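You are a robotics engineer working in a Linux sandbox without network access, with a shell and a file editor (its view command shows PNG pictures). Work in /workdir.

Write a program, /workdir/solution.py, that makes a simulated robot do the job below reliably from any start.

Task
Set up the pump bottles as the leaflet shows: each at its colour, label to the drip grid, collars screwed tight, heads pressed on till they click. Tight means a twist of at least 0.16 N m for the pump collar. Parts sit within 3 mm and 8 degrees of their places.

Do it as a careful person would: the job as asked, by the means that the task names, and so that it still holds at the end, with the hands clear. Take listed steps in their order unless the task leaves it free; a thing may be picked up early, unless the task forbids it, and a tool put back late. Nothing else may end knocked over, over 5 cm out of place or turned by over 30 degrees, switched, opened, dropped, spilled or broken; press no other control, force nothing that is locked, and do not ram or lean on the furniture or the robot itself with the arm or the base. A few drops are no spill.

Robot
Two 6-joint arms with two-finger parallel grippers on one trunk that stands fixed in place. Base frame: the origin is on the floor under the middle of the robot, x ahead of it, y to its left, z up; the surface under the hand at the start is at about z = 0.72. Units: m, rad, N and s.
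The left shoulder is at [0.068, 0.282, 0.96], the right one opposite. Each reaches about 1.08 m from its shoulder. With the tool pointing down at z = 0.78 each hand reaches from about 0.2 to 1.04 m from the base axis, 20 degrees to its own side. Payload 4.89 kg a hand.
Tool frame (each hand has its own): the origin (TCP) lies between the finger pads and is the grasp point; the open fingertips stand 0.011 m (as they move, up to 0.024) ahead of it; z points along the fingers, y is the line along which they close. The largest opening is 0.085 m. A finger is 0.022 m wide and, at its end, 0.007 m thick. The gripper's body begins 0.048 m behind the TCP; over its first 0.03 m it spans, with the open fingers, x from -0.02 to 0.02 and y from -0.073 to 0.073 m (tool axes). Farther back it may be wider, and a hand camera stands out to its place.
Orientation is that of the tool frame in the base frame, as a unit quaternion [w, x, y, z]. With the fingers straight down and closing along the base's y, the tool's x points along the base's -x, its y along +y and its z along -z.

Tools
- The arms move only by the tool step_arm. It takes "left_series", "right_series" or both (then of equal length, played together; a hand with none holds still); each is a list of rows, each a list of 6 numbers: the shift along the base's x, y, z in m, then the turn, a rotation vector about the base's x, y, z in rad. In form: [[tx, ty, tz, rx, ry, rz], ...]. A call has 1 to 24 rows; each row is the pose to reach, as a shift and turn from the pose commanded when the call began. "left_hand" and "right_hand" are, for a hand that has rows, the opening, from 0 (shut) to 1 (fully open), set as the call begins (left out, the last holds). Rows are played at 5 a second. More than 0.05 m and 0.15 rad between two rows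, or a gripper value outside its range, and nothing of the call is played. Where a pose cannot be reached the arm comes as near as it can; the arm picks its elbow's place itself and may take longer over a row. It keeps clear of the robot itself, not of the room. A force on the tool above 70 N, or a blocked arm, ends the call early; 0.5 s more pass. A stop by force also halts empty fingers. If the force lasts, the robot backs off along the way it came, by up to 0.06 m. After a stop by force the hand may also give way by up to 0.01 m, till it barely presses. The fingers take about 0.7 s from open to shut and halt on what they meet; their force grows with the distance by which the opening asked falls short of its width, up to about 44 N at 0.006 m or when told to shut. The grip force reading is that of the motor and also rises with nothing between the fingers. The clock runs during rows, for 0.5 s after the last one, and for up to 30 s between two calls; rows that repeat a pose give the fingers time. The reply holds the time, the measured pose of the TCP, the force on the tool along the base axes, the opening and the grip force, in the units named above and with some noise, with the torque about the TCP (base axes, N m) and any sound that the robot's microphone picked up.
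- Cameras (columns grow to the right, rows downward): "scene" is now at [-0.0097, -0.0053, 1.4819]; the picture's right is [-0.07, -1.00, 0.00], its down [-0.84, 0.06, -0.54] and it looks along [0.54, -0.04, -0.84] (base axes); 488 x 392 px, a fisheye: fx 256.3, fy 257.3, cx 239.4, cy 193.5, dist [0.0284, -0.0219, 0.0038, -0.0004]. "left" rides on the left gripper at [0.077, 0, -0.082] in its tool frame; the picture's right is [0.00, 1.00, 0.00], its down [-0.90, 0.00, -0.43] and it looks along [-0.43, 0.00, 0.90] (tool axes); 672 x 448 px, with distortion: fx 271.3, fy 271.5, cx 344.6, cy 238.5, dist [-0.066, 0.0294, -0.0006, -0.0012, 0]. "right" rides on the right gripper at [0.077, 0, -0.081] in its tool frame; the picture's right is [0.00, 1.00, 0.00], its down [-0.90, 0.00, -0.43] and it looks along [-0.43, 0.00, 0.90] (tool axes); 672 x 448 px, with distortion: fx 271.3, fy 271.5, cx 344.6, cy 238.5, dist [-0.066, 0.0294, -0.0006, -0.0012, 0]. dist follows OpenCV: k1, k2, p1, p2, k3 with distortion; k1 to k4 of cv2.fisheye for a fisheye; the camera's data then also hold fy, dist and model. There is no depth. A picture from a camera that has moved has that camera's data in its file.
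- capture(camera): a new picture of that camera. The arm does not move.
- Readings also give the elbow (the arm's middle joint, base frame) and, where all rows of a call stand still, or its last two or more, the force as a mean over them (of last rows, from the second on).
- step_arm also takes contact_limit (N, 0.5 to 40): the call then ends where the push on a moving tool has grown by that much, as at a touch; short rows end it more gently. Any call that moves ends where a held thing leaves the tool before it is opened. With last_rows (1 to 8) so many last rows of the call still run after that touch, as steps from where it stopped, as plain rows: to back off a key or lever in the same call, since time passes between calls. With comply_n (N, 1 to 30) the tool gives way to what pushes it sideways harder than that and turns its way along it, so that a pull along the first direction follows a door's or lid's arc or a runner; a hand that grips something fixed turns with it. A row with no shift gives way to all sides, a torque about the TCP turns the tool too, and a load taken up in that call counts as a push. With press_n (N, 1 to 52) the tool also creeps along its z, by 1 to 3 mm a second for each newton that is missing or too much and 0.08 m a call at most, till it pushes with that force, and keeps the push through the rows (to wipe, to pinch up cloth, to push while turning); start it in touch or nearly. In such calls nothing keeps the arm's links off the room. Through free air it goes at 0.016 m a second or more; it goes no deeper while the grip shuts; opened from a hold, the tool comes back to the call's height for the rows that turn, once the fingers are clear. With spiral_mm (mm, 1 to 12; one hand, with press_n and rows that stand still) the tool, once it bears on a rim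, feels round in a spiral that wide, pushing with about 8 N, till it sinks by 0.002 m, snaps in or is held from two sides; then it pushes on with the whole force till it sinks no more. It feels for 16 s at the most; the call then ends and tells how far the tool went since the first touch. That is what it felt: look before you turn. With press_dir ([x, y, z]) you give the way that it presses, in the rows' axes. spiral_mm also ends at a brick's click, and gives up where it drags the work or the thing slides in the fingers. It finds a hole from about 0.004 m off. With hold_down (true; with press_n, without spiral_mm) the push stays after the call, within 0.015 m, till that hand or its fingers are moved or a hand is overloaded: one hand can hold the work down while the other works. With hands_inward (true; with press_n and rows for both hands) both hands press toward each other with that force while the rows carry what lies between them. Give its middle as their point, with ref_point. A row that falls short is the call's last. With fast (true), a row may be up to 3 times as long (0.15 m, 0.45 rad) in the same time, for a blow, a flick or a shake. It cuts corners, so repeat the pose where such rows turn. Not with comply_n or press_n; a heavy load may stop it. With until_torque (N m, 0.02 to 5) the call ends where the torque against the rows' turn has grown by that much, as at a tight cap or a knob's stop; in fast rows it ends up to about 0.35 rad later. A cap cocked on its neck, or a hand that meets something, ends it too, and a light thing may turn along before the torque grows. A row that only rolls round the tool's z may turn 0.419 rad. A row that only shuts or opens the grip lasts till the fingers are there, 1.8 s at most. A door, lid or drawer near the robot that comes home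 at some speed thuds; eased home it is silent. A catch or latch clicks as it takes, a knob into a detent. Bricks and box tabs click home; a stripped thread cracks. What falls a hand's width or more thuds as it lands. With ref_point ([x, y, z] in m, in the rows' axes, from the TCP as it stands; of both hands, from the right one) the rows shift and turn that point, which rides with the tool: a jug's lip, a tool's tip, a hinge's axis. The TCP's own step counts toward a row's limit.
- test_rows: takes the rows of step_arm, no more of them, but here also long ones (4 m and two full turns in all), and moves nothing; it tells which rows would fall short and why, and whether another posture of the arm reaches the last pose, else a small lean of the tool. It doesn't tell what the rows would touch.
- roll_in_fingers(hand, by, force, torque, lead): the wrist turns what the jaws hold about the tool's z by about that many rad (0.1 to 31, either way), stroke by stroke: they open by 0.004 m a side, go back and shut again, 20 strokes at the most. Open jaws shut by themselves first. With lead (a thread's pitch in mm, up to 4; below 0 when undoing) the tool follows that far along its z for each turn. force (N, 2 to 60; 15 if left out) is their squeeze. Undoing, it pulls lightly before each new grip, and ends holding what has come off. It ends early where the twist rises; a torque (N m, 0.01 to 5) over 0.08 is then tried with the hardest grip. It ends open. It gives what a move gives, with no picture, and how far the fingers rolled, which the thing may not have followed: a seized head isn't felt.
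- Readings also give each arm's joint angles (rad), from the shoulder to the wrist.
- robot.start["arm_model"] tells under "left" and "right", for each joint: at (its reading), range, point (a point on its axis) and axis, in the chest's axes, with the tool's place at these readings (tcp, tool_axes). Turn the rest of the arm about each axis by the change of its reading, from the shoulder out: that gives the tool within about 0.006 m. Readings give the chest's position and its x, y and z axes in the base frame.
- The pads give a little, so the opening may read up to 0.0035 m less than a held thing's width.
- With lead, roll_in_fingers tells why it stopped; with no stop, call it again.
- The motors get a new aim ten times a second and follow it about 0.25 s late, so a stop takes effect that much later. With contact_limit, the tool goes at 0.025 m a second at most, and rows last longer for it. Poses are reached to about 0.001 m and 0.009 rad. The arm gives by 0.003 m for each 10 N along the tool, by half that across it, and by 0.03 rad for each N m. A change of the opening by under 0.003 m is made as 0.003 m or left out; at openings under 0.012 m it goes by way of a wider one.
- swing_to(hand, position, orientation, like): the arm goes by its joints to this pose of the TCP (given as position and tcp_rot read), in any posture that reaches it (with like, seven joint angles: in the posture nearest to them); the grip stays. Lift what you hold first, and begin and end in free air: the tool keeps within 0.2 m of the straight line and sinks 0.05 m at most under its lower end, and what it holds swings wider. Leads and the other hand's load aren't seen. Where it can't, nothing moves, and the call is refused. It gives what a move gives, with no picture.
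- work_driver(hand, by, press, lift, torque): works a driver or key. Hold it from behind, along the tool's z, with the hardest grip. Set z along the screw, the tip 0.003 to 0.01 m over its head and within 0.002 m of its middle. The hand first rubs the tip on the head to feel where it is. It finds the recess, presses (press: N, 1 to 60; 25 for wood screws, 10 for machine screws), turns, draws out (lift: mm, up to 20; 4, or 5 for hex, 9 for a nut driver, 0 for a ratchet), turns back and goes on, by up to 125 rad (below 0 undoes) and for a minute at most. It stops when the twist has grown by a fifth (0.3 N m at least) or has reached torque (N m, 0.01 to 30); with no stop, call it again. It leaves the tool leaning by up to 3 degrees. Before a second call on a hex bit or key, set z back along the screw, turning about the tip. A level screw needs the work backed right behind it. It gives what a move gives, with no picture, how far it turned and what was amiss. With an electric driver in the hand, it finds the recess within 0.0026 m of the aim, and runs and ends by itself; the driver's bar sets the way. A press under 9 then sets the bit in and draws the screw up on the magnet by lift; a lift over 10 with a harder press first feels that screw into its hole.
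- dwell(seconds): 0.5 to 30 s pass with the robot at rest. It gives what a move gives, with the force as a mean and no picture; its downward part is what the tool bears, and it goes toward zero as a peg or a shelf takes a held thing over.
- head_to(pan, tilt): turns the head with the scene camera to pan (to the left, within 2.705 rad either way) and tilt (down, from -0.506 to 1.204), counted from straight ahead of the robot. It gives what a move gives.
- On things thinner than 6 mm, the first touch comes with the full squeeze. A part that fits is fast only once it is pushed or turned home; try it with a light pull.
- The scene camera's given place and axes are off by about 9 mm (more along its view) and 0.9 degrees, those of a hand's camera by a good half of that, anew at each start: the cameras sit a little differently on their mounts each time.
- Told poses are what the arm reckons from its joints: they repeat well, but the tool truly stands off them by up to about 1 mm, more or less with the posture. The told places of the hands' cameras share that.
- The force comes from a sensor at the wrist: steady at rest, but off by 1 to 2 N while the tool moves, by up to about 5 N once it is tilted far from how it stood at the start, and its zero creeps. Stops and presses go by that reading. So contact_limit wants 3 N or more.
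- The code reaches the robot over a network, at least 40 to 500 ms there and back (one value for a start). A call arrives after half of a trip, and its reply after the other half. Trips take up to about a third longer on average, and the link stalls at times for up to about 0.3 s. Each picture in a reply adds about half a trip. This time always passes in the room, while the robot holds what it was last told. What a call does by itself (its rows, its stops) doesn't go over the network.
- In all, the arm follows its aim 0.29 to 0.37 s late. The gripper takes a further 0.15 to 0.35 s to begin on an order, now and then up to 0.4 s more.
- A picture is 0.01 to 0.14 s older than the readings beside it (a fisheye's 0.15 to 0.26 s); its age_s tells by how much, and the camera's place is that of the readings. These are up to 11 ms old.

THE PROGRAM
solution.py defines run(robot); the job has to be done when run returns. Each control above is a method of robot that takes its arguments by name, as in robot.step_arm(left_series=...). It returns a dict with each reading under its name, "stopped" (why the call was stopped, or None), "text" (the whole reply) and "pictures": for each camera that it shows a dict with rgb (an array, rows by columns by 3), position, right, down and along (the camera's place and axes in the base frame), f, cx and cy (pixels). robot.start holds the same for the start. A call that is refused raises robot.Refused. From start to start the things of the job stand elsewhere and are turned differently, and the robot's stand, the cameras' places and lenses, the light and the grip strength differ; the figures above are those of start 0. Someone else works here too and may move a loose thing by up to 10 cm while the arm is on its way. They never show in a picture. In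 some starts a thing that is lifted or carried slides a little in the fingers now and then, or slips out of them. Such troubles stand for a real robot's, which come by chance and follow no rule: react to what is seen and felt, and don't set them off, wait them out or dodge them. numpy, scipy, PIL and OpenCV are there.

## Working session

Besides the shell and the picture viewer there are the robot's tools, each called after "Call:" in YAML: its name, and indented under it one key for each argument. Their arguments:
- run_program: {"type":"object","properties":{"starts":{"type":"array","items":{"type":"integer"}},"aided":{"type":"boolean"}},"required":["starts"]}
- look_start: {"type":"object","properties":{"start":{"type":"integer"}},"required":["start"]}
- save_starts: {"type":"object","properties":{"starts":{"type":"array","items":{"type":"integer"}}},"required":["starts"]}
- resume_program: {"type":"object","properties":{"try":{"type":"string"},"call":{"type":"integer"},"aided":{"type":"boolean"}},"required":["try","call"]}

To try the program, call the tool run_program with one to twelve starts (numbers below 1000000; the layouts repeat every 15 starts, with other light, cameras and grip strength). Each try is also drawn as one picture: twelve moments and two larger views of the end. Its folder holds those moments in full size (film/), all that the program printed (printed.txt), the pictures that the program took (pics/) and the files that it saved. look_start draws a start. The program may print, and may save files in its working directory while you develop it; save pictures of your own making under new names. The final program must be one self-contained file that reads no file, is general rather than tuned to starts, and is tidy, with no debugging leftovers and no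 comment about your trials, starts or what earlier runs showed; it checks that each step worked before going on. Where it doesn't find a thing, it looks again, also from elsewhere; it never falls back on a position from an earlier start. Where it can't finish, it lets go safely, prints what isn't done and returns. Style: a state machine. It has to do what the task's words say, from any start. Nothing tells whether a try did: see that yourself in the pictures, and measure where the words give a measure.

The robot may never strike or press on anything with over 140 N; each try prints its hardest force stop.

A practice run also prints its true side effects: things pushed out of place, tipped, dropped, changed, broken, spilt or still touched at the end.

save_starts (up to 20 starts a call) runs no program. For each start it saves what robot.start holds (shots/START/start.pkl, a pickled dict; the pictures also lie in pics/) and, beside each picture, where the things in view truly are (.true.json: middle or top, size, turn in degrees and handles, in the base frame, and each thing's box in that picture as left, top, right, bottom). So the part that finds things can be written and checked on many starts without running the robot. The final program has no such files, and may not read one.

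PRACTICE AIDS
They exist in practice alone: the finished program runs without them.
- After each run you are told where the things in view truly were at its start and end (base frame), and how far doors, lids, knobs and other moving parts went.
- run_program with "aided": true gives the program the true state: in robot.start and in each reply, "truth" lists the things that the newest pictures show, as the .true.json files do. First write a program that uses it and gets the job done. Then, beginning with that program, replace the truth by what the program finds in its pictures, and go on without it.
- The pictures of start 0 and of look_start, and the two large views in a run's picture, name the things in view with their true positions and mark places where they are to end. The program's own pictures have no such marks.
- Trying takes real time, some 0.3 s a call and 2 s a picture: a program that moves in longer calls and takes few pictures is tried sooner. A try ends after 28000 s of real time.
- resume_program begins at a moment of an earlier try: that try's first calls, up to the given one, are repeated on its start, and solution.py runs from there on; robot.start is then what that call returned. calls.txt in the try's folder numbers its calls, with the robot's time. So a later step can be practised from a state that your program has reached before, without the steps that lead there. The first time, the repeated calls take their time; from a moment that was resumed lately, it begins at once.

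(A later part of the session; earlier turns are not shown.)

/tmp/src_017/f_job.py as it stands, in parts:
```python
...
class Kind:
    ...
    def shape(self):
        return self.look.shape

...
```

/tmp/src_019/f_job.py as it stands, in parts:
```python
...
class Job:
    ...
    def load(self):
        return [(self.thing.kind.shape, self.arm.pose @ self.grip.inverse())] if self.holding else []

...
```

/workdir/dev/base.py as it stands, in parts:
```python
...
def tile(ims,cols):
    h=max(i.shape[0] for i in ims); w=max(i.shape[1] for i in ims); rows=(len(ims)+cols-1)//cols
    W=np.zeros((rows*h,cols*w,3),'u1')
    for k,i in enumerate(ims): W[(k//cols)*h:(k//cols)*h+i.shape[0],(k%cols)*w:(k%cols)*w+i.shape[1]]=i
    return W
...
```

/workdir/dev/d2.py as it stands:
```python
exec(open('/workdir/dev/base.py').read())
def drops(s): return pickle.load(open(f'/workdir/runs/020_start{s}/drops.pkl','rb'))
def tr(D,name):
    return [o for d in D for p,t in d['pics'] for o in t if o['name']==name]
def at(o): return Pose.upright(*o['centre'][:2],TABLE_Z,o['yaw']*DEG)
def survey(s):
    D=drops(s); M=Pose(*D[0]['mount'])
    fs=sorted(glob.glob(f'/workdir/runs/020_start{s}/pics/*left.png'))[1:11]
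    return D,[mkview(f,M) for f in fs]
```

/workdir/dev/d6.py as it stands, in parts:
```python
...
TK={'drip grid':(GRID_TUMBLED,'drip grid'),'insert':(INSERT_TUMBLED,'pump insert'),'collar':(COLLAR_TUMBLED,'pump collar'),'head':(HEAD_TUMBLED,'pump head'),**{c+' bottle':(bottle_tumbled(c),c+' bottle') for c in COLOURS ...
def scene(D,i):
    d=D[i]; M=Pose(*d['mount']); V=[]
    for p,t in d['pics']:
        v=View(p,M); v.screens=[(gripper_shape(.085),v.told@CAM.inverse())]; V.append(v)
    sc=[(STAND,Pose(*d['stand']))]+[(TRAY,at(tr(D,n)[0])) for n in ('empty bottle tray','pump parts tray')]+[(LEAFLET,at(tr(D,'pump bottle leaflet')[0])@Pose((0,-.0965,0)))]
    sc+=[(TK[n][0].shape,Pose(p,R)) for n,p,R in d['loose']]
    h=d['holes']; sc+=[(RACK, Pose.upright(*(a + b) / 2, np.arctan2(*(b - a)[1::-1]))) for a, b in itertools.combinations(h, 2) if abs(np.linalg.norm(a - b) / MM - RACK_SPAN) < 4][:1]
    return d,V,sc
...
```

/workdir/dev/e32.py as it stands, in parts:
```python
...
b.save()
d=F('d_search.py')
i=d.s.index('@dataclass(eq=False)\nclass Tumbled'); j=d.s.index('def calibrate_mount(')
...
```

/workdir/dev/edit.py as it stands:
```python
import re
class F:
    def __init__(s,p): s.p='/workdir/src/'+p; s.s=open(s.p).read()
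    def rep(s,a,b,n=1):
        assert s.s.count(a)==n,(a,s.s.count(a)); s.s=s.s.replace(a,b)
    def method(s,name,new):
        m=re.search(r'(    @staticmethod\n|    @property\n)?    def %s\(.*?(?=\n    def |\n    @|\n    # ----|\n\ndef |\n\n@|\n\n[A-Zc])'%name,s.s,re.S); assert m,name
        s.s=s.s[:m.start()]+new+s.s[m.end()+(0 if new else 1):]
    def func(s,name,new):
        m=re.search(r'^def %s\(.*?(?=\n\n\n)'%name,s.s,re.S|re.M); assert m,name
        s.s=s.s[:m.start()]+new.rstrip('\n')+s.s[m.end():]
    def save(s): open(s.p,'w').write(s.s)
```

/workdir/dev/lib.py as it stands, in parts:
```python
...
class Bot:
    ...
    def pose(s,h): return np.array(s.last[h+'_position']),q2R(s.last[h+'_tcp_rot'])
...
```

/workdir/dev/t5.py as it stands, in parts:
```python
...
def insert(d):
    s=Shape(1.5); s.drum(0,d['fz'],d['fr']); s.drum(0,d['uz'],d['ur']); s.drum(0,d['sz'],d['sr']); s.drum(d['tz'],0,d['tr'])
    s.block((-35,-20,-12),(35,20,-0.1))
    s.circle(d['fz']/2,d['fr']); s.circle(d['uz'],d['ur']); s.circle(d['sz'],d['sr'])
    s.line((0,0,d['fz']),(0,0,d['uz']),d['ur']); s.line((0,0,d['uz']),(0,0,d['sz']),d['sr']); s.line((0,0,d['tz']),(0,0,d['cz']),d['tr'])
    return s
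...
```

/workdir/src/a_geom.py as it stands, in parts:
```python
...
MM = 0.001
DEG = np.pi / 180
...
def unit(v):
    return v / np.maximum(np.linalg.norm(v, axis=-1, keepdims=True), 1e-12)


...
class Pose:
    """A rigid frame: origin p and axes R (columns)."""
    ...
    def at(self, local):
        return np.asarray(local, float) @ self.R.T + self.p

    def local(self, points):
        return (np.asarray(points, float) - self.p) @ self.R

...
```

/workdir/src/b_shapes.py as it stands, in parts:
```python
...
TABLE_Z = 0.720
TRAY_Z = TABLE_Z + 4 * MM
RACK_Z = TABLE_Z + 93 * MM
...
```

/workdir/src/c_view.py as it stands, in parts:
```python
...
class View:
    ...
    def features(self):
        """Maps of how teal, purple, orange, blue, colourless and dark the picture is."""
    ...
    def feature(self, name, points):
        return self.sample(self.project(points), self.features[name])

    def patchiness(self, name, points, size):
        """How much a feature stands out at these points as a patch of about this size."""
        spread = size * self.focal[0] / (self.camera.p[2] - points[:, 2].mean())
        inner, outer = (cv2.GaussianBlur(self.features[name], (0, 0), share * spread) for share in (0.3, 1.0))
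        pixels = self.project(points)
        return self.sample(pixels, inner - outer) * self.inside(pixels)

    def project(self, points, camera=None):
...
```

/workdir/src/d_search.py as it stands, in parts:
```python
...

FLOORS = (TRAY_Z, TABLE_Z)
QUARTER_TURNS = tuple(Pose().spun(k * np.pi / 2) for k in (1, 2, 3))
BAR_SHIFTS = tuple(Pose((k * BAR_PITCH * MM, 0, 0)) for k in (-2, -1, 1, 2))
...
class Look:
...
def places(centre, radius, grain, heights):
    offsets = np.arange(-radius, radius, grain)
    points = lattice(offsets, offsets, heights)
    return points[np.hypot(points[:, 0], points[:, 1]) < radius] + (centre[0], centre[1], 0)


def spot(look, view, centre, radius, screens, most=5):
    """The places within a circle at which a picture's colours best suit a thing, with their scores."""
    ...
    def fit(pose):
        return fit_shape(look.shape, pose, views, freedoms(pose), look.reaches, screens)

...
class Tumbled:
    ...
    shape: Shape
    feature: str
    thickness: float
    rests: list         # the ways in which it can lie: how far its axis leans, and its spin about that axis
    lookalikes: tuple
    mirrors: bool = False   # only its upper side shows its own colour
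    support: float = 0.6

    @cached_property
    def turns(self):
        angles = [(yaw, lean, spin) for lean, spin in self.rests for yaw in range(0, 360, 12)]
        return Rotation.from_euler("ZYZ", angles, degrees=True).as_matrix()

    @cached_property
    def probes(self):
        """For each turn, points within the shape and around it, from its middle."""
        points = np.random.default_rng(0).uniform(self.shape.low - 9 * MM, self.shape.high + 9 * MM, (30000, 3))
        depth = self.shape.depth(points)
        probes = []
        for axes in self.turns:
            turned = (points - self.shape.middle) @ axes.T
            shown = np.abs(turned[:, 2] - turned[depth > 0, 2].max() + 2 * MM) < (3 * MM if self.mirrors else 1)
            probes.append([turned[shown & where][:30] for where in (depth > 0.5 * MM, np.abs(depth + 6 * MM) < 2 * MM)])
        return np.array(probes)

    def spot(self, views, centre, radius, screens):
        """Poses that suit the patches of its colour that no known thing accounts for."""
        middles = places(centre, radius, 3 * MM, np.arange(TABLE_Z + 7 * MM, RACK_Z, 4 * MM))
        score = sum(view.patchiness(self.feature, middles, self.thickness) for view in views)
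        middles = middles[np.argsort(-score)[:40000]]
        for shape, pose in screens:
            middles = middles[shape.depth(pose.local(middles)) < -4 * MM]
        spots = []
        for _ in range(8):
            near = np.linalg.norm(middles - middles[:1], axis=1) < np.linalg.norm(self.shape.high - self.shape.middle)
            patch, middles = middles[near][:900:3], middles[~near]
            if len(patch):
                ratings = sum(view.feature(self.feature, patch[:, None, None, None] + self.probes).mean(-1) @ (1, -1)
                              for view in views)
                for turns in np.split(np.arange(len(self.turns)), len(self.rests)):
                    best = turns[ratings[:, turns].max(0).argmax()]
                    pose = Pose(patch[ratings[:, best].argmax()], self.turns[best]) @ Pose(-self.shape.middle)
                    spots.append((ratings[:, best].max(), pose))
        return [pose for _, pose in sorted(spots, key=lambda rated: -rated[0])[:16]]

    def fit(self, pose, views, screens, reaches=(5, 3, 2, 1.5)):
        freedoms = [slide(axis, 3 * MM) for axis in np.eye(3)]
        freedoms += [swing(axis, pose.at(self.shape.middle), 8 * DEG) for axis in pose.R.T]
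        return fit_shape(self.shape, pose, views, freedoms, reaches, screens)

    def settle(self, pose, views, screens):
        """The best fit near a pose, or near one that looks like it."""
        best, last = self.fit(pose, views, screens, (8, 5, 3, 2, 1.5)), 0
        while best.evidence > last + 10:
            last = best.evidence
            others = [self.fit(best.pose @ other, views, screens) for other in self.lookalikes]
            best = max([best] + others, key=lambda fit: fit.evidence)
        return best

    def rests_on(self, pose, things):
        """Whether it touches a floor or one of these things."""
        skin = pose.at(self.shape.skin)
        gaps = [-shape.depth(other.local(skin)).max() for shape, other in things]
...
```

View /tmp/m.png

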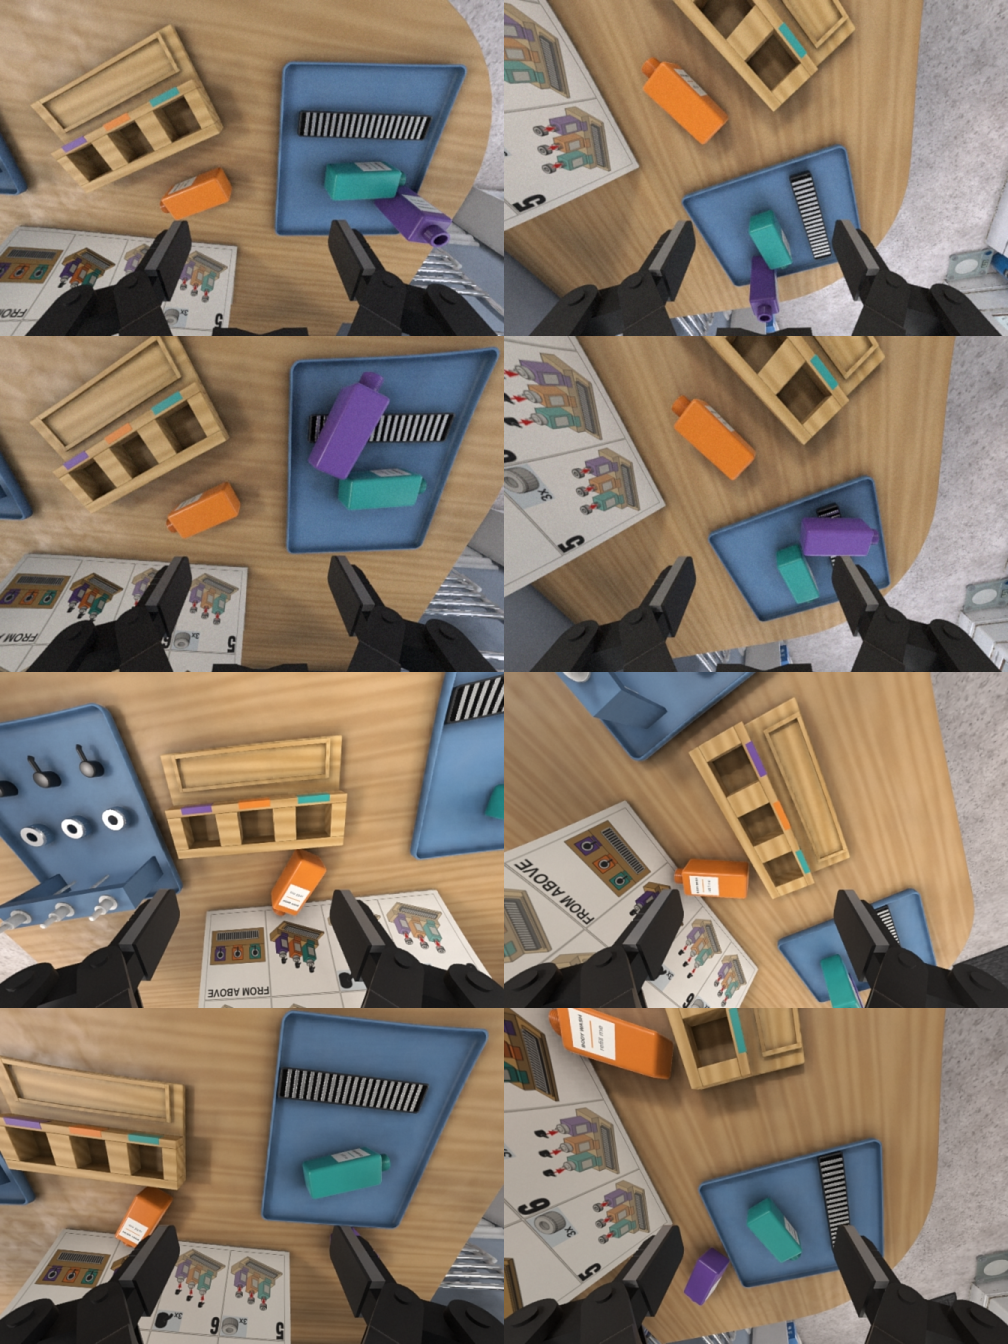

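```bash
cd /workdir && python3 - <<'E'
exec(open('/workdir/dev/d6.py').read().split("if __name__")[0])
for s,i in ((15,2),(24,1),(17,2),(19,1)):
    D=drops(s); d,V,sc=scene(D,i); K,name=TK[d['kind']]
    o=[o for p,t in d['pics'] for o in t if o['name']==name][0]; c=np.array(o['centre'])
    print(s,i,c,o['yaw'],o['tilt'])
    for p in K.spot(V,d['at'][0],0.22,sc)[:8]:
        f=K.settle(p,V,sc)
        print('   ',((p.at(K.shape.middle)-c)*1e3).round(),'lean %.0f az %.0f'%(p.lean/DEG,np.arctan2(p.R[1,2],p.R[0,2])/DEG),'->',((f.pose.at(K.shape.middle)-c)*1e3).round(),'l%.0f n%d s%.2f'%(f.pose.lean/DEG,f.count,f.support))
E
```

```text
15 2 [1.008 0.337 0.746] 55.0 90
    [-34. -26.  41.] lean 0 az 0 -> [-33. -26.  44.] l4 n433 s0.22
    [-49. -35.  65.] lean 0 az 0 -> [-45. -32.  65.] l2 n376 s0.19
    [-1. -5.  9.] lean 70 az 36 -> [-3. -5.  7.] l68 n293 s0.34
    [ 26.  25. -19.] lean 0 az 0 -> [ 26.  24. -18.] l5 n470 s0.28
    [29. 28. -3.] lean 110 az 36 -> [28. 31. -2.] l105 n179 s0.31
    [-25. -23.  25.] lean 90 az -132 -> [-25. -22.  23.] l90 n455 s0.25
    [-19. -23.  17.] lean 110 az -120 -> [-20. -20.   9.] l94 n450 s0.24
    [ 32.  28. -19.] lean 90 az 48 -> [ 33.  28. -18.] l90 n208 s0.37
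24 1 [ 0.861 -0.05   0.742] -170.0 90
    [-3. 29. -3.] lean 0 az 0 -> [-3. 32. -2.] l8 n356 s0.21
    [ -0. -37.  -7.] lean 0 az 0 -> [  0. -37.  -7.] l4 n351 s0.23
    [-9. 26. -3.] lean 70 az 84 -> [-10.  25.  -3.] l70 n294 s0.15
    [  9.  17. -15.] lean 90 az 60 -> [  6.  14. -15.] l94 n289 s0.22
    [-39.  35.  49.] lean 0 az 0 -> [-37.  31.  46.] l3 n384 s0.23
    [ 15.  35. -11.] lean 110 az 0 -> [ 15.  35. -11.] l111 n218 s0.34
    [-42.  26.  53.] lean 70 az -156 -> [-41.  31.  54.] l64 n476 s0.18
    [-45.  17.  41.] lean 90 az -132 -> [-44.  20.  41.] l88 n414 s0.11
17 2 [0.817 0.159 0.817] -117.0 0
    [ 18. -11.  -6.] lean 0 az 0 -> [18. -9. -8.] l4 n388 s0.23
    [-39. -14. -66.] lean 0 az 0 -> [-39. -15. -66.] l2 n311 s0.18
    [ 15.  -8. -34.] lean 70 az -168 -> [ 16.  -7. -32.] l63 n445 s0.22
    [ 15.  -5. -38.] lean 90 az -168 -> [ 12.  -2. -36.] l92 n412 s0.23
    [ 42.  -5. -66.] lean 0 az 0 -> [ 42.  -5. -68.] l6 n343 s0.21
    [ 27. -14. -70.] lean 110 az -168 -> [ 27.  -9. -71.] l113 n201 s0.14
    [18. 13. -6.] lean 110 az 48 -> [19. 15. -4.] l105 n248 s0.30
    [ 36. -20. -74.] lean 70 az -132 -> [ 37. -16. -74.] l73 n311 s0.13
19 1 [0.911 0.31  0.781] -138.0 0
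    [-1. -5. 22.] lean 0 az 0 -> [-1. -5. 22.] l1 n444 s0.29
    [ 44.  13. -42.] lean 0 az 0 -> [ 44.  14. -39.] l1 n434 s0.20
    [20.  7. -6.] lean 110 az 24 -> [20.  9. -4.] l110 n188 s0.24
    [ 5. -2. 18.] lean 70 az -156 -> [ 5. -2. 15.] l71 n393 s0.25
    [ 23.   7. -18.] lean 90 az 24 -> [ 27.   6. -17.] l89 n230 s0.26
    [ 32.  22. -46.] lean 70 az 72 -> [ 30.  21. -47.] l79 n140 s0.24
    [ 29.  25. -38.] lean 110 az 48 -> [ 24.  24. -38.] l116 n198 s0.54
    [ 17.  -2. -54.] lean 90 az 180 -> [ 24.  -1. -53.] l90 n387 s0.25
```

```bash
cd /workdir && cp -r src /tmp/src_020 && python3 - <<'E'
import sys; sys.path.insert(0,'dev')
from edit import F
f=F('d_search.py')
i=f.s.index("    @cached_property\n    def turns(self):"); j=f.s.index("    def fit(self, pose, views, screens, reaches")
f.s=f.s[:i]+'''    @cached_property
    def probes(self):
        """Points within the shape and just around it, from its middle, and the ways in which the latter lie off it."""
        shape = self.shape
        points = RANDOM.uniform(shape.low - 6 * MM, shape.high + 6 * MM, (30000, 3))
        depth = shape.depth(points)
        inner, outer = points[depth > 0.5 * MM][:200], points[np.abs(depth + 3.5 * MM) < 1.5 * MM][:200]
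        ways = unit(np.column_stack([shape.depth(outer) - shape.depth(outer + 0.1 * MM * axis) for axis in np.eye(3)]))
        return inner - shape.middle, outer - shape.middle, ways

    def rate(self, views, middles, turns):
        """How much more of its colour the pictures show within each pose's outline than around it."""
        inner, outer, ways = self.probes
        inner = inner[np.argsort(-turns[:, 2] @ inner.T)[:, :30]] if self.mirrors else inner[:30]
        rating = 0
        for view in views:
            sights = np.einsum("ni,nij->nj", unit(view.camera.p - middles), turns)
            for sign, points in ((1, inner), (-1, outer[np.argpartition(np.abs(sights @ ways.T), 30)[:, :30]])):
                rating += sign * view.feature(self.feature, points @ turns.swapaxes(1, 2) + middles[:, None]).mean(1)
        return rating

    def climb(self, views, patch, rest):
        """From poses scattered over a patch, vary the best ones less and less; gives a rating and a pose."""
        middles = RANDOM.choice(patch, 500)
        turns = Rotation.from_euler("ZYZ", [(yaw, *rest) for yaw in np.linspace(0, 360, 500)], degrees=True)
        for spread in (1, 0.8, 0.6, 0.4, 0.3, 0.2, 0):
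            ratings = self.rate(views, middles, turns.as_matrix())
            best = np.argsort(-ratings)[:10].repeat(15)
            middles = middles[best] + RANDOM.normal(0, spread * self.thickness / 7, (150, 3))
            turns = Rotation.from_rotvec(RANDOM.normal(0, spread * np.array([0.07, 0.07, 0.2]), (150, 3))) * turns[best]
        return ratings.max(), Pose(middles[0], turns[0].as_matrix()) @ Pose(-self.shape.middle)

    def spot(self, views, centre, radius, screens):
        """Poses that suit the patches of its colour that no known thing accounts for."""
        middles = places(centre, radius, 3 * MM, np.arange(TABLE_Z + 7 * MM, RACK_Z, 4 * MM))
        score = sum(view.patchiness(self.feature, middles, self.thickness) for view in views)
        middles = middles[np.argsort(-score)[:40000]]
        for shape, pose in screens:
            middles = middles[shape.depth(pose.local(middles)) < -4 * MM]
        spots = []
        for _ in range(8):
            near = np.linalg.norm(middles - middles[:1], axis=1) < np.linalg.norm(self.shape.high - self.shape.middle)
            patch, middles = middles[near], middles[~near]
            spots += [self.climb(views, patch[:len(patch) // 4 + 1], rest) for rest in self.rests if len(patch)]
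        return [pose for _, pose in sorted(spots, key=lambda rated: -rated[0])[:12]]

'''+f.s[j:]
f.rep("FLOORS = (TRAY_Z, TABLE_Z)\n","RANDOM = np.random.default_rng(0)\nFLOORS = (TRAY_Z, TABLE_Z)\n")
f.save()
E
(python3 dev/d6.py 15 17 > /tmp/o1.txt & python3 dev/d6.py 19 24 > /tmp/o2.txt; wait); cat /tmp/o1.txt /tmp/o2.txt
```

```text
15 0 drip g 6s true [0] s0.93 n612 l1 (1mm l0)
15 1 orange 3s true [90] s0.97 n377 l91 (2mm l90)
15 2 teal b 3s true [90] 
15 3 purple 2s true [90] 
15 4 insert 2s true [83] s0.86 n433 l82 (1mm l83)
15 5 insert 2s true [83, 115] s0.96 n379 l115 (2mm l115) | s0.88 n423 l82 (1mm l83)
15 6 insert 2s true [83, 115, 97] s0.88 n448 l83 (1mm l83) | s0.92 n331 l115 (1mm l115) | s0.84 n232 l99 (1mm l97)
15 7 collar 2s true [90] 
15 8 collar 1s true [90, 180] s1.00 n281 l178 (1mm l180)
15 9 collar 2s true [90, 90, 180] s0.66 n199 l95 (5mm l90)
15 10 head 2s true [90] 
15 11 head 2s true [90, 90] 
15 12 head 2s true [90, 90, 90] s0.64 n129 l85 FALSE
17 0 drip g 6s true [4] s0.91 n611 l4 (1mm l4)
17 1 orange 3s true [90] 
17 2 teal b 2s true [0] 
17 3 purple 3s true [90] s0.96 n185 l91 (1mm l90)
17 4 insert 2s true [115] s0.95 n384 l115 (1mm l115)
17 5 insert 2s true [115, 0] 
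17 6 insert 2s true [115, 0, 96] s0.87 n428 l96 (2mm l96) | s0.92 n338 l115 (1mm l115)
17 7 collar 2s true [] s0.98 n281 l177 FALSE
17 8 collar 2s true [] s0.91 n225 l178 FALSE | s0.77 n265 l1 FALSE | s0.68 n28 l148 FALSE
17 9 collar 2s true [] s0.99 n292 l179 FALSE | s0.99 n281 l178 FALSE
17 10 head 2s true [] s0.75 n179 l2 FALSE | s0.73 n99 l6 FALSE
17 11 head 2s true [] 
17 12 head 1s true [] s0.81 n191 l177 FALSE | s0.67 n163 l165 FALSE
19 0 drip g 7s true [0] s0.95 n600 l1 (1mm l0)
19 1 orange 2s true [0] 
19 2 teal b 3s true [0] 
19 3 purple 3s true [97] s0.97 n200 l98 (1mm l97)
19 4 insert 2s true [0] 
19 5 insert 2s true [83, 0] s0.87 n462 l83 (1mm l83)
19 6 insert 2s true [83, 0, 96] s0.87 n467 l86 (3mm l83)
19 7 collar 2s true [0] 
19 8 collar 2s true [0, 0] 
19 9 collar 2s true [0, 0, 0] s0.84 n264 l1 (1mm l0)
19 10 head 2s true [180] s0.67 n171 l1 (18mm l180) | s0.71 n96 l169 FALSE
19 11 head 2s true [173, 180] s0.66 n149 l82 FALSE
19 12 head 2s true [173, 180, 180] 
24 0 drip g 6s true [0] s0.71 n639 l6 (5mm l0)
24 1 orange 2s true [90] 
24 2 teal b 2s true [90] s0.95 n342 l91 (2mm l90)
24 3 purple 2s true [90] 
24 4 insert 2s true [0] 
24 5 insert 2s true [0, 80] 
24 6 insert 2s true [0, 80, 86] 
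24 7 collar 1s true [148] 
24 8 collar 1s true [180, 139] s1.00 n269 l178 (1mm l180)
24 9 collar 2s true [180, 139, 180] s0.98 n279 l178 (1mm l180)
24 10 head 1s true [86] 
24 11 head 1s true [86, 90] s0.63 n147 l172 (8mm l90)
24 12 head 2s true [86, 90, 180] s0.67 n178 l3 (8mm l180) | s0.65 n154 l83 (18mm l90)
```

```bash
cd /workdir && cat > dev/d8.py <<'E'
exec(open('/workdir/dev/d6.py').read().split("if __name__")[0])
rng=np.random.default_rng(1); out={}
for s in map(int,sys.argv[1:]):
    D=drops(s)
    for i in range(len(D)):
        d,V,sc=scene(D,i); K,name=TK[d['kind']]
        T={tuple(o['centre']):o for p,t_ in d['pics'] for o in t_ if o['name']==name}
        T=[o for c,o in T.items() if all(np.linalg.norm(np.array(c)-Pose(p,R).at(K.shape.middle))>.01 for n,p,R in d['loose'])]
        for o in T:
            if np.linalg.norm(np.array(o['centre'])-d['at'][0])>0.3: continue
            fits=[]
            spins={'head':(16,164,-16,196),'drip grid':(0,)}.get(d['kind'],(0,))
            for yaw in range(0,360,12):
                for sp in spins:
                    p=Pose(o['centre'],Rotation.from_euler('ZYZ',(yaw,o['tilt'],sp),degrees=True).as_matrix())@Pose(-K.shape.middle)
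                    fits.append(K.fit(p,V,sc))
            f=K.settle(max(fits,key=lambda f:f.evidence).pose,V,sc)
            print(s,i,d['kind'],o['centre'],o['tilt'],'s%.2f n%d l%.0f e%.0f'%(f.support,f.count,f.pose.lean/DEG,np.linalg.norm(f.pose.at(K.shape.middle)-o['centre'])*1e3),flush=True)
            out.setdefault((s,i),[]).append((f.pose.p,f.pose.R,f.support,f.count))
    pickle.dump({k:v for k,v in out.items() if k[0]==s},open(f'/tmp/true{s}.pkl','wb'))
E
(python3 dev/d8.py 15 17 > /tmp/o1.txt & python3 dev/d8.py 19 24 > /tmp/o2.txt; wait); cat /tmp/o1.txt /tmp/o2.txt
```

```text
15 0 drip grid [0.936, 0.377, 0.731] 0 s0.93 n612 l1 e2
15 1 orange bottle [0.862, 0.109, 0.742] 90 s0.98 n377 l90 e1
15 2 teal bottle [1.008, 0.337, 0.746] 90 s0.88 n344 l90 e2
15 3 purple bottle [0.899, 0.337, 0.76] 90 s0.93 n272 l90 e1
15 4 insert [0.633, -0.031, 0.729] 83 s0.86 n432 l83 e1
15 5 insert [0.633, -0.031, 0.729] 83 s0.88 n423 l82 e1
15 5 insert [0.748, 0.173, 0.759] 115 s0.95 n375 l115 e1
15 6 insert [0.639, -0.029, 0.729] 83 s0.88 n446 l82 e1
15 6 insert [0.748, 0.173, 0.759] 115 s0.91 n334 l115 e1
15 6 insert [0.66, -0.182, 0.735] 97 s0.84 n227 l98 e2
15 7 collar [0.832, 0.145, 0.736] 90 s0.83 n264 l91 e2
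15 8 collar [0.832, 0.145, 0.736] 90 s0.83 n259 l92 e1
15 8 collar [0.576, -0.055, 0.732] 180 s1.00 n281 l178 e1
15 9 collar [0.832, 0.145, 0.736] 90 s0.88 n264 l91 e1
15 9 collar [0.721, 0.034, 0.748] 90 s0.63 n232 l102 e3
15 9 collar [0.576, -0.055, 0.732] 180 s0.92 n236 l177 e1
15 10 head [0.602, 0.08, 0.728] 90 s0.92 n178 l88 e1
15 11 head [0.602, 0.08, 0.728] 90 s0.89 n177 l89 e1
15 11 head [0.645, 0.063, 0.741] 90 s0.82 n184 l92 e2
15 12 head [0.602, 0.08, 0.728] 90 s0.96 n190 l94 e2
15 12 head [0.645, 0.063, 0.741] 90 s0.83 n145 l91 e2
15 12 head [0.567, -0.084, 0.732] 90 s0.81 n177 l87 e2
17 0 drip grid [0.923, 0.336, 0.738] 4 s0.91 n611 l4 e1
17 1 orange bottle [0.917, 0.018, 0.742] 90 s0.93 n224 l90 e1
17 2 teal bottle [0.817, 0.159, 0.817] 0 s0.90 n497 l0 e1
17 3 purple bottle [1.163, 0.293, 0.758] 90 s0.95 n185 l91 e1
17 4 insert [0.774, 0.13, 0.759] 115 s0.95 n385 l115 e1
17 5 insert [0.555, -0.183, 0.786] 0 s0.93 n230 l0 e1
17 6 insert [0.774, 0.13, 0.759] 115 s0.93 n336 l115 e1
17 6 insert [0.67, -0.082, 0.735] 96 s0.86 n419 l96 e2
19 0 drip grid [0.671, 0.246, 0.743] 0 s0.95 n600 l2 e1
19 1 orange bottle [0.911, 0.31, 0.781] 0 s0.91 n490 l0 e1
19 2 teal bottle [0.957, 0.366, 0.781] 0 s0.83 n498 l0 e1
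19 3 purple bottle [1.099, 0.436, 0.752] 97 s0.96 n200 l98 e1
19 4 insert [0.517, -0.078, 0.786] 0 s0.77 n193 l0 e2
19 5 insert [0.621, 0.047, 0.729] 83 s0.88 n455 l82 e1
19 5 insert [0.517, -0.078, 0.786] 0 s0.82 n139 l1 e1
19 6 insert [0.618, 0.051, 0.729] 83 s0.88 n453 l85 e1
19 6 insert [0.517, -0.078, 0.786] 0 s0.95 n109 l0 e2
19 6 insert [0.654, 0.005, 0.735] 96 s0.91 n444 l95 e2
19 7 collar [0.74, 0.222, 0.768] 0 s0.79 n225 l4 e2
19 8 collar [0.7, 0.158, 0.768] 0 s0.81 n235 l5 e1
19 8 collar [0.74, 0.222, 0.768] 0 s0.92 n195 l1 e1
19 9 collar [0.7, 0.158, 0.768] 0 s0.99 n204 l1 e1
19 9 collar [0.74, 0.222, 0.768] 0 s0.97 n113 l0 e1
19 9 collar [0.542, 0.021, 0.732] 0 s0.87 n263 l2 e1
19 10 head [0.443, 0.001, 0.733] 180 s0.90 n175 l179 e2
19 11 head [0.649, 0.147, 0.743] 173 s0.83 n185 l175 e2
19 12 head [0.649, 0.147, 0.743] 173 s0.80 n183 l177 e3
19 12 head [0.443, 0.001, 0.733] 180 s0.89 n85 l178 e2
19 12 head [0.658, 0.018, 0.729] 180 s0.88 n173 l178 e1
24 0 drip grid [0.934, 0.311, 0.731] 0 s0.96 n594 l1 e1
24 1 orange bottle [0.861, -0.05, 0.742] 90 s0.96 n365 l90 e1
24 2 teal bottle [1.013, 0.243, 0.746] 90 s0.95 n342 l90 e1
24 3 purple bottle [1.167, 0.17, 0.749] 90 s0.97 n158 l90 e1
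24 4 insert [0.64, -0.172, 0.786] 0 s0.90 n123 l1 e1
24 5 insert [0.64, -0.172, 0.786] 0 s0.79 n161 l2 e1
24 5 insert [0.712, -0.057, 0.767] 80 s0.85 n446 l79 e1
24 6 insert [0.64, -0.172, 0.786] 0 s0.79 n135 l2 e2
24 6 insert [0.713, -0.057, 0.767] 80 s0.90 n451 l79 e1
24 6 insert [0.683, -0.047, 0.764] 86 s0.90 n428 l85 e1
24 7 collar [0.634, -0.066, 0.736] 148 s0.87 n213 l150 e1
24 8 collar [0.63, -0.06, 0.728] 180 s1.00 n270 l178 e1
24 8 collar [0.658, -0.097, 0.737] 139 s0.83 n242 l139 e0
24 9 collar [0.63, -0.06, 0.728] 180 s0.95 n282 l179 e0
24 9 collar [0.658, -0.097, 0.737] 139 s0.80 n254 l139 e1
24 9 collar [0.601, -0.125, 0.732] 180 s0.98 n281 l178 e0
24 10 head [0.739, 0.0, 0.746] 86 s0.57 n141 l85 e1
24 11 head [0.739, 0.0, 0.746] 86 s0.37 n82 l85 e6
24 11 head [0.677, 0.016, 0.74] 90 s0.80 n164 l89 e2
24 12 head [0.739, 0.0, 0.746] 86 s0.63 n63 l95 e5
24 12 head [0.677, 0.016, 0.74] 90 s0.89 n157 l91 e2
24 12 head [0.581, -0.141, 0.733] 180 s0.92 n178 l178 e1
```

```bash
cd /workdir && cp /tmp/true*.pkl dev/ && cat > dev/d9.py <<'E'
exec(open('/workdir/dev/d6.py').read().split("if __name__")[0])
only=[a for a in sys.argv[1:] if not a.isdigit()]
for s in [int(a) for a in sys.argv[1:] if a.isdigit()]:
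    D=drops(s); TR=pickle.load(open(f'/workdir/dev/true{s}.pkl','rb'))
    for (s_,i),L in TR.items():
        if only and not any(o in D[i]['kind'] for o in only): continue
        d,V,sc=scene(D,i); K,name=TK[d['kind']]
        S=K.spot(V,d['at'][0],0.25,sc)
        rs=[K.rate(V,p.at(K.shape.middle)[None],p.R[None])[0] for p in S]
        for p,R,su,n in L:
            if su<0.7: continue
            P=Pose(p,R); m=P.at(K.shape.middle)
            e=[np.linalg.norm(q.at(K.shape.middle)-m)*1e3+abs(np.arccos(min(abs(q.R[:,2]@R[:,2]),1)))*K.thickness*500 for q in S]; k=int(np.argmin(e)); q=S[k]
            print(s,i,d['kind'][:6],'l%.0f'%(P.lean/DEG),'true rate %.2f'%K.rate(V,m[None],R[None])[0],'top %.2f'%rs[0],'| nearest #%d r%.2f'%(k,rs[k]),((q.at(K.shape.middle)-m)*1e3).round(),'ax %.0f'%(np.arccos(np.clip(q.R[:,2]@R[:,2],-1,1))/DEG),'patchiness',[round(float(v.patchiness(K.feature,m[None],K.thickness)[0]),2) for v in V],flush=True)
E
(python3 dev/d9.py 15 17 bottle collar head > /tmp/o1.txt & python3 dev/d9.py 19 24 bottle collar head > /tmp/o2.txt; wait); cat /tmp/o1.txt /tmp/o2.txt
```

```text
15 1 orange l90 true rate 1.22 top 1.87 | nearest #3 r1.78 [ 4. 16. 22.] ax 161 patchiness [0.58, 0.56]
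15 2 teal b l90 true rate 1.57 top 1.80 | nearest #9 r1.55 [-4.  4. 16.] ax 11 patchiness [0.56, 0.61]
15 3 purple l90 true rate 1.72 top 1.96 | nearest #1 r1.96 [-6. -5. 19.] ax 3 patchiness [0.56, 0.65]
15 7 collar l91 true rate 1.62 top 1.94 | nearest #1 r1.91 [-1.  5. -1.] ax 50 patchiness [0.36, 0.38]
15 8 collar l92 true rate 1.79 top 1.94 | nearest #0 r1.94 [-77.  32.   6.] ax 42 patchiness [0.26, 0.16]
15 8 collar l178 true rate 1.51 top 1.94 | nearest #4 r1.87 [1. 3. 3.] ax 174 patchiness [0.49, 0.45]
15 9 collar l91 true rate 1.72 top 2.00 | nearest #2 r1.93 [-69.  34.  18.] ax 142 patchiness [0.37, 0.2]
15 9 collar l177 true rate 1.08 top 2.00 | nearest #11 r1.67 [2. 2. 8.] ax 17 patchiness [0.52, 0.33]
15 10 head l88 true rate 1.69 top 1.90 | nearest #0 r1.90 [-2.  0.  3.] ax 20 patchiness [0.44, 0.5]
15 11 head l89 true rate 1.78 top 1.96 | nearest #5 r1.87 [ 0. -0.  1.] ax 7 patchiness [0.5, 0.48]
15 11 head l92 true rate 1.90 top 1.96 | nearest #0 r1.96 [-0.  2.  2.] ax 3 patchiness [0.44, 0.5]
15 12 head l94 true rate 1.89 top 1.93 | nearest #5 r1.88 [ 1. -0. -1.] ax 6 patchiness [0.41, 0.35]
15 12 head l91 true rate 1.08 top 1.93 | nearest #5 r1.88 [-41.  19. -15.] ax 100 patchiness [0.37, 0.25]
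15 12 head l87 true rate 1.38 top 1.93 | nearest #5 r1.88 [ 38. 165.  -5.] ax 117 patchiness [0.39, 0.4]
17 1 orange l90 true rate 1.14 top 1.89 | nearest #10 r1.57 [ 6. -1. -8.] ax 33 patchiness [0.64, 0.57]
17 2 teal b l0 true rate 1.27 top 1.65 | nearest #0 r1.65 [ 6. -4. 10.] ax 3 patchiness [0.54, 0.61]
17 3 purple l91 true rate 1.68 top 1.85 | nearest #1 r1.79 [ 3.  4. -6.] ax 4 patchiness [0.59, 0.56]
19 1 orange l0 true rate 1.03 top 1.72 | nearest #3 r1.40 [  7.  -1. -14.] ax 8 patchiness [0.51, 0.64]
19 2 teal b l0 true rate 1.16 top 1.74 | nearest #0 r1.74 [ 0. -0. 12.] ax 11 patchiness [0.57, 0.6]
19 3 purple l98 true rate 1.86 top 2.00 | nearest #0 r2.00 [-2. -1.  2.] ax 9 patchiness [0.67, 0.67]
19 7 collar l4 true rate 1.49 top 1.70 | nearest #0 r1.70 [-40.  64. -16.] ax 166 patchiness [0.42, 0.41]
19 8 collar l5 true rate 1.62 top 1.80 | nearest #11 r1.60 [-48.  56.   2.] ax 13 patchiness [0.41, 0.41]
19 8 collar l1 true rate 1.74 top 1.80 | nearest #10 r1.62 [-50.  46.  10.] ax 8 patchiness [0.4, 0.41]
19 9 collar l1 true rate 1.52 top 1.97 | nearest #10 r1.83 [-67.  33.  -3.] ax 5 patchiness [0.43, 0.28]
19 9 collar l0 true rate 1.06 top 1.97 | nearest #6 r1.86 [-97. -17. -11.] ax 173 patchiness [0.41, 0.16]
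19 9 collar l2 true rate 1.64 top 1.97 | nearest #3 r1.88 [1. 2. 3.] ax 2 patchiness [0.52, 0.54]
19 10 head l179 true rate 1.70 top 1.93 | nearest #2 r1.92 [-0. -2.  2.] ax 16 patchiness [0.51, 0.58]
19 11 head l175 true rate 1.46 top 1.97 | nearest #9 r1.82 [-27. -90.   5.] ax 84 patchiness [0.31, 0.38]
19 12 head l177 true rate 1.72 top 1.96 | nearest #0 r1.96 [-31. -92. -12.] ax 85 patchiness [0.37, 0.36]
19 12 head l178 true rate 0.70 top 1.96 | nearest #5 r1.88 [169.  17.  -4.] ax 9 patchiness [0.36, -0.0]
19 12 head l178 true rate 1.42 top 1.96 | nearest #5 r1.88 [-48.   2.   1.] ax 8 patchiness [0.22, 0.27]
24 1 orange l90 true rate 1.02 top 1.74 | nearest #2 r1.68 [-9. 18. -2.] ax 163 patchiness [0.34, 0.29]
24 2 teal b l90 true rate 1.51 top 1.83 | nearest #5 r1.67 [11. 16. -4.] ax 16 patchiness [0.53, 0.6]
24 3 purple l90 true rate 0.72 top 1.04 | nearest #2 r1.00 [-18.   2.  -1.] ax 155 patchiness [-0.0, 0.6]
24 7 collar l150 true rate 1.86 top 1.83 | nearest #0 r1.83 [49. 20. 14.] ax 125 patchiness [0.21, 0.1]
24 8 collar l178 true rate 1.37 top 1.86 | nearest #1 r1.85 [-1. -0.  5.] ax 10 patchiness [0.37, 0.36]
24 8 collar l139 true rate 1.26 top 1.86 | nearest #1 r1.85 [-29.  36.  -3.] ax 33 patchiness [0.13, 0.33]
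24 9 collar l179 true rate 1.39 top 1.89 | nearest #2 r1.86 [-27. -61.  12.] ax 176 patchiness [0.4, 0.38]
24 9 collar l139 true rate 1.27 top 1.89 | nearest #6 r1.72 [-51. -12.  25.] ax 46 patchiness [0.21, 0.37]
24 9 collar l178 true rate 1.53 top 1.89 | nearest #4 r1.75 [1. 3. 9.] ax 6 patchiness [0.53, 0.49]
24 11 head l89 true rate 1.70 top 1.83 | nearest #0 r1.83 [ 1. -2.  0.] ax 6 patchiness [0.39, 0.34]
24 12 head l91 true rate 1.69 top 1.85 | nearest #6 r1.75 [ 1. -2.  4.] ax 12 patchiness [0.39, 0.25]
24 12 head l178 true rate 1.50 top 1.85 | nearest #1 r1.84 [-2.  8.  3.] ax 163 patchiness [0.49, 0.49]
```

```bash
cd /workdir && python3 - <<'E'
import sys; sys.path.insert(0,'dev')
from edit import F
f=F('d_search.py')
i=f.s.index("    @cached_property\n    def probes(self):"); j=f.s.index("    def climb(self")
f.s=f.s[:i]+'''    @cached_property
    def surface(self):
        """Points scattered over the shape, from its middle, and their normals."""
        shape = self.shape
        points = RANDOM.uniform(shape.low - MM, shape.high + MM, (30000, 3))
        points = points[np.abs(shape.depth(points)) < 0.4 * MM][:240]
        slopes = [shape.depth(points) - shape.depth(points + 0.1 * MM * axis) for axis in np.eye(3)]
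        return points - shape.middle, unit(np.column_stack(slopes))

    def rate(self, views, middles, turns):
        """For each pose, how much more of the pictures' area within its outline has its colour than hasn't."""
        points, normals = (vectors @ turns.swapaxes(1, 2) for vectors in self.surface)
        rating = 0
        for view in views:
            sights = view.camera.p - middles
            areas = np.maximum(np.einsum("nki,ni->nk", normals, sights / np.sum(sights ** 2, 1)[:, None] ** 1.5), 0)
            if self.mirrors:
                areas *= normals[..., 2] > 0.5
            rating += np.mean(areas * (view.feature(self.feature, points + middles[:, None]) - 0.45), 1)
        return rating

'''+f.s[j:]
f.save()
E
(python3 dev/d9.py 15 17 bottle collar head > /tmp/o1.txt & python3 dev/d9.py 19 24 bottle collar head > /tmp/o2.txt; wait); cat /tmp/o1.txt /tmp/o2.txt
```

```text
15 1 orange l90 true rate 1.87 top 2.24 | nearest #1 r2.21 [ 1. -3. -0.] ax 12 patchiness [0.58, 0.56]
15 2 teal b l90 true rate 1.85 top 1.88 | nearest #2 r1.81 [ 2. -3.  0.] ax 9 patchiness [0.56, 0.61]
15 3 purple l90 true rate 2.95 top 3.22 | nearest #0 r3.22 [-2.  3.  1.] ax 15 patchiness [0.56, 0.65]
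15 7 collar l91 true rate 0.89 top 2.27 | nearest #7 r1.30 [ 3.  5. -1.] ax 17 patchiness [0.36, 0.38]
15 8 collar l92 true rate 0.09 top 2.08 | nearest #8 r1.50 [-77.  33.  28.] ax 116 patchiness [0.26, 0.16]
15 8 collar l178 true rate 1.16 top 2.08 | nearest #2 r2.01 [-0.  0.  2.] ax 173 patchiness [0.49, 0.45]
15 9 collar l91 true rate 0.32 top 2.17 | nearest #6 r1.82 [-79.  29.  31.] ax 124 patchiness [0.37, 0.2]
15 9 collar l177 true rate 1.08 top 2.17 | nearest #5 r1.91 [0. 1. 4.] ax 173 patchiness [0.52, 0.33]
15 10 head l88 true rate 1.09 top 3.41 | nearest #9 r2.56 [ 27. -68.  28.] ax 100 patchiness [0.44, 0.5]
15 11 head l89 true rate 1.19 top 3.49 | nearest #6 r2.86 [ 27. -75.  13.] ax 100 patchiness [0.5, 0.48]
15 11 head l92 true rate 1.73 top 3.49 | nearest #8 r2.75 [-15. -53.   4.] ax 87 patchiness [0.44, 0.5]
15 12 head l94 true rate 1.40 top 3.11 | nearest #10 r2.42 [ 23. -80.   9.] ax 73 patchiness [0.41, 0.35]
15 12 head l91 true rate 0.40 top 3.11 | nearest #9 r2.43 [-21. -62.   3.] ax 7 patchiness [0.37, 0.25]
15 12 head l87 true rate 0.96 top 3.11 | nearest #6 r2.52 [ 1. 23. 23.] ax 74 patchiness [0.39, 0.4]
17 1 orange l90 true rate 1.22 top 1.50 | nearest #3 r1.26 [-13.   2.  -3.] ax 176 patchiness [0.64, 0.57]
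17 2 teal b l0 true rate 1.85 top 2.47 | nearest #0 r2.47 [ 3. -1.  2.] ax 3 patchiness [0.54, 0.61]
17 3 purple l91 true rate 1.11 top 1.16 | nearest #7 r1.00 [-5. -3.  9.] ax 6 patchiness [0.59, 0.56]
19 1 orange l0 true rate 0.81 top 1.70 | nearest #0 r1.70 [12.  3. -4.] ax 13 patchiness [0.51, 0.64]
19 2 teal b l0 true rate 1.43 top 2.10 | nearest #0 r2.10 [ 5.  1. -8.] ax 8 patchiness [0.57, 0.6]
19 3 purple l98 true rate 1.86 top 1.86 | nearest #2 r1.79 [ 2.  1. -3.] ax 6 patchiness [0.67, 0.67]
19 7 collar l4 true rate 2.32 top 4.08 | nearest #8 r3.20 [-48.  51.   1.] ax 5 patchiness [0.42, 0.41]
19 8 collar l5 true rate 2.12 top 4.30 | nearest #9 r3.24 [-55.  42.   6.] ax 5 patchiness [0.41, 0.41]
19 8 collar l1 true rate 2.22 top 4.30 | nearest #11 r3.00 [-48.  49.   7.] ax 16 patchiness [0.4, 0.41]
19 9 collar l1 true rate 1.55 top 3.91 | nearest #8 r2.69 [-72.  27.   5.] ax 22 patchiness [0.43, 0.28]
19 9 collar l0 true rate 1.08 top 3.91 | nearest #8 r2.69 [-112.  -37.    5.] ax 22 patchiness [0.41, 0.16]
19 9 collar l2 true rate 2.21 top 3.91 | nearest #11 r2.26 [ 0. -0. -1.] ax 3 patchiness [0.52, 0.54]
19 10 head l179 true rate 1.74 top 4.90 | nearest #4 r4.38 [145. 178.  82.] ax 162 patchiness [0.51, 0.58]
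19 11 head l175 true rate 1.94 top 5.31 | nearest #2 r4.49 [-7. 44. 24.] ax 150 patchiness [0.31, 0.38]
19 12 head l177 true rate 1.82 top 5.53 | nearest #0 r5.53 [-16.  33.  43.] ax 23 patchiness [0.37, 0.36]
19 12 head l178 true rate -0.80 top 5.53 | nearest #9 r2.85 [97. 21. 14.] ax 8 patchiness [0.36, -0.0]
19 12 head l178 true rate 0.85 top 5.53 | nearest #6 r3.02 [-43.  20.  14.] ax 10 patchiness [0.22, 0.27]
24 1 orange l90 true rate 1.32 top 1.67 | nearest #2 r1.40 [ 5. -3. -6.] ax 2 patchiness [0.34, 0.29]
24 2 teal b l90 true rate 1.89 top 1.87 | nearest #5 r1.74 [-4. -2.  4.] ax 4 patchiness [0.53, 0.6]
24 3 purple l90 true rate -0.13 top 0.16 | nearest #3 r0.13 [  7.   5. -22.] ax 168 patchiness [-0.0, 0.6]
24 7 collar l150 true rate 0.36 top 2.95 | nearest #1 r2.49 [71. 40. 55.] ax 151 patchiness [0.21, 0.1]
24 8 collar l178 true rate 1.17 top 2.26 | nearest #0 r2.26 [-0.  1.  5.] ax 176 patchiness [0.37, 0.36]
24 8 collar l139 true rate -0.00 top 2.26 | nearest #0 r2.26 [-28.  37.  -3.] ax 137 patchiness [0.13, 0.33]
24 9 collar l179 true rate 1.44 top 2.20 | nearest #11 r1.73 [-28. -58.  20.] ax 173 patchiness [0.4, 0.38]
24 9 collar l139 true rate 0.21 top 2.20 | nearest #1 r2.16 [-57. -27.  -2.] ax 145 patchiness [0.21, 0.37]
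24 9 collar l178 true rate 1.23 top 2.20 | nearest #0 r2.20 [-0.  0.  1.] ax 174 patchiness [0.53, 0.49]
24 11 head l89 true rate 0.90 top 3.13 | nearest #11 r2.49 [ -67. -133.   17.] ax 7 patchiness [0.39, 0.34]
24 12 head l91 true rate 0.45 top 3.61 | nearest #1 r3.48 [ -89. -136.   37.] ax 77 patchiness [0.39, 0.25]
24 12 head l178 true rate 1.92 top 3.61 | nearest #11 r3.01 [10. 14. 16.] ax 8 patchiness [0.49, 0.49]
```

```bash
cd /workdir && python3 - <<'E'
exec(open('/workdir/dev/d6.py').read().split("if __name__")[0])
ims=[]
for s,i in ((19,1),(17,1),(24,1),(17,2),(15,9),(19,8),(19,11),(24,8),(15,11)):
    D=drops(s); d,V,sc=scene(D,i); K,name=TK[d['kind']]; TR=pickle.load(open(f'/workdir/dev/true{s}.pkl','rb'))
    P=Pose(*TR[s,i][0][:2])
    for v in V:
        c=v.project(P.at(K.shape.middle)).astype(int); h=64 if 'bottle' in d['kind'] else 32
        for im in (v.rgb.astype('u1'),np.repeat((v.features[K.feature]*255).astype('u1')[...,None],3,2)):
            im=cv2.copyMakeBorder(im,h,h,h,h,cv2.BORDER_CONSTANT)
            ims.append(cv2.resize(im[c[1]:c[1]+2*h,c[0]:c[0]+2*h],(150,150)))
cv2.imwrite('/tmp/m.png',tile(ims,8)[...,::-1])
E
```

```text
(no output)
```

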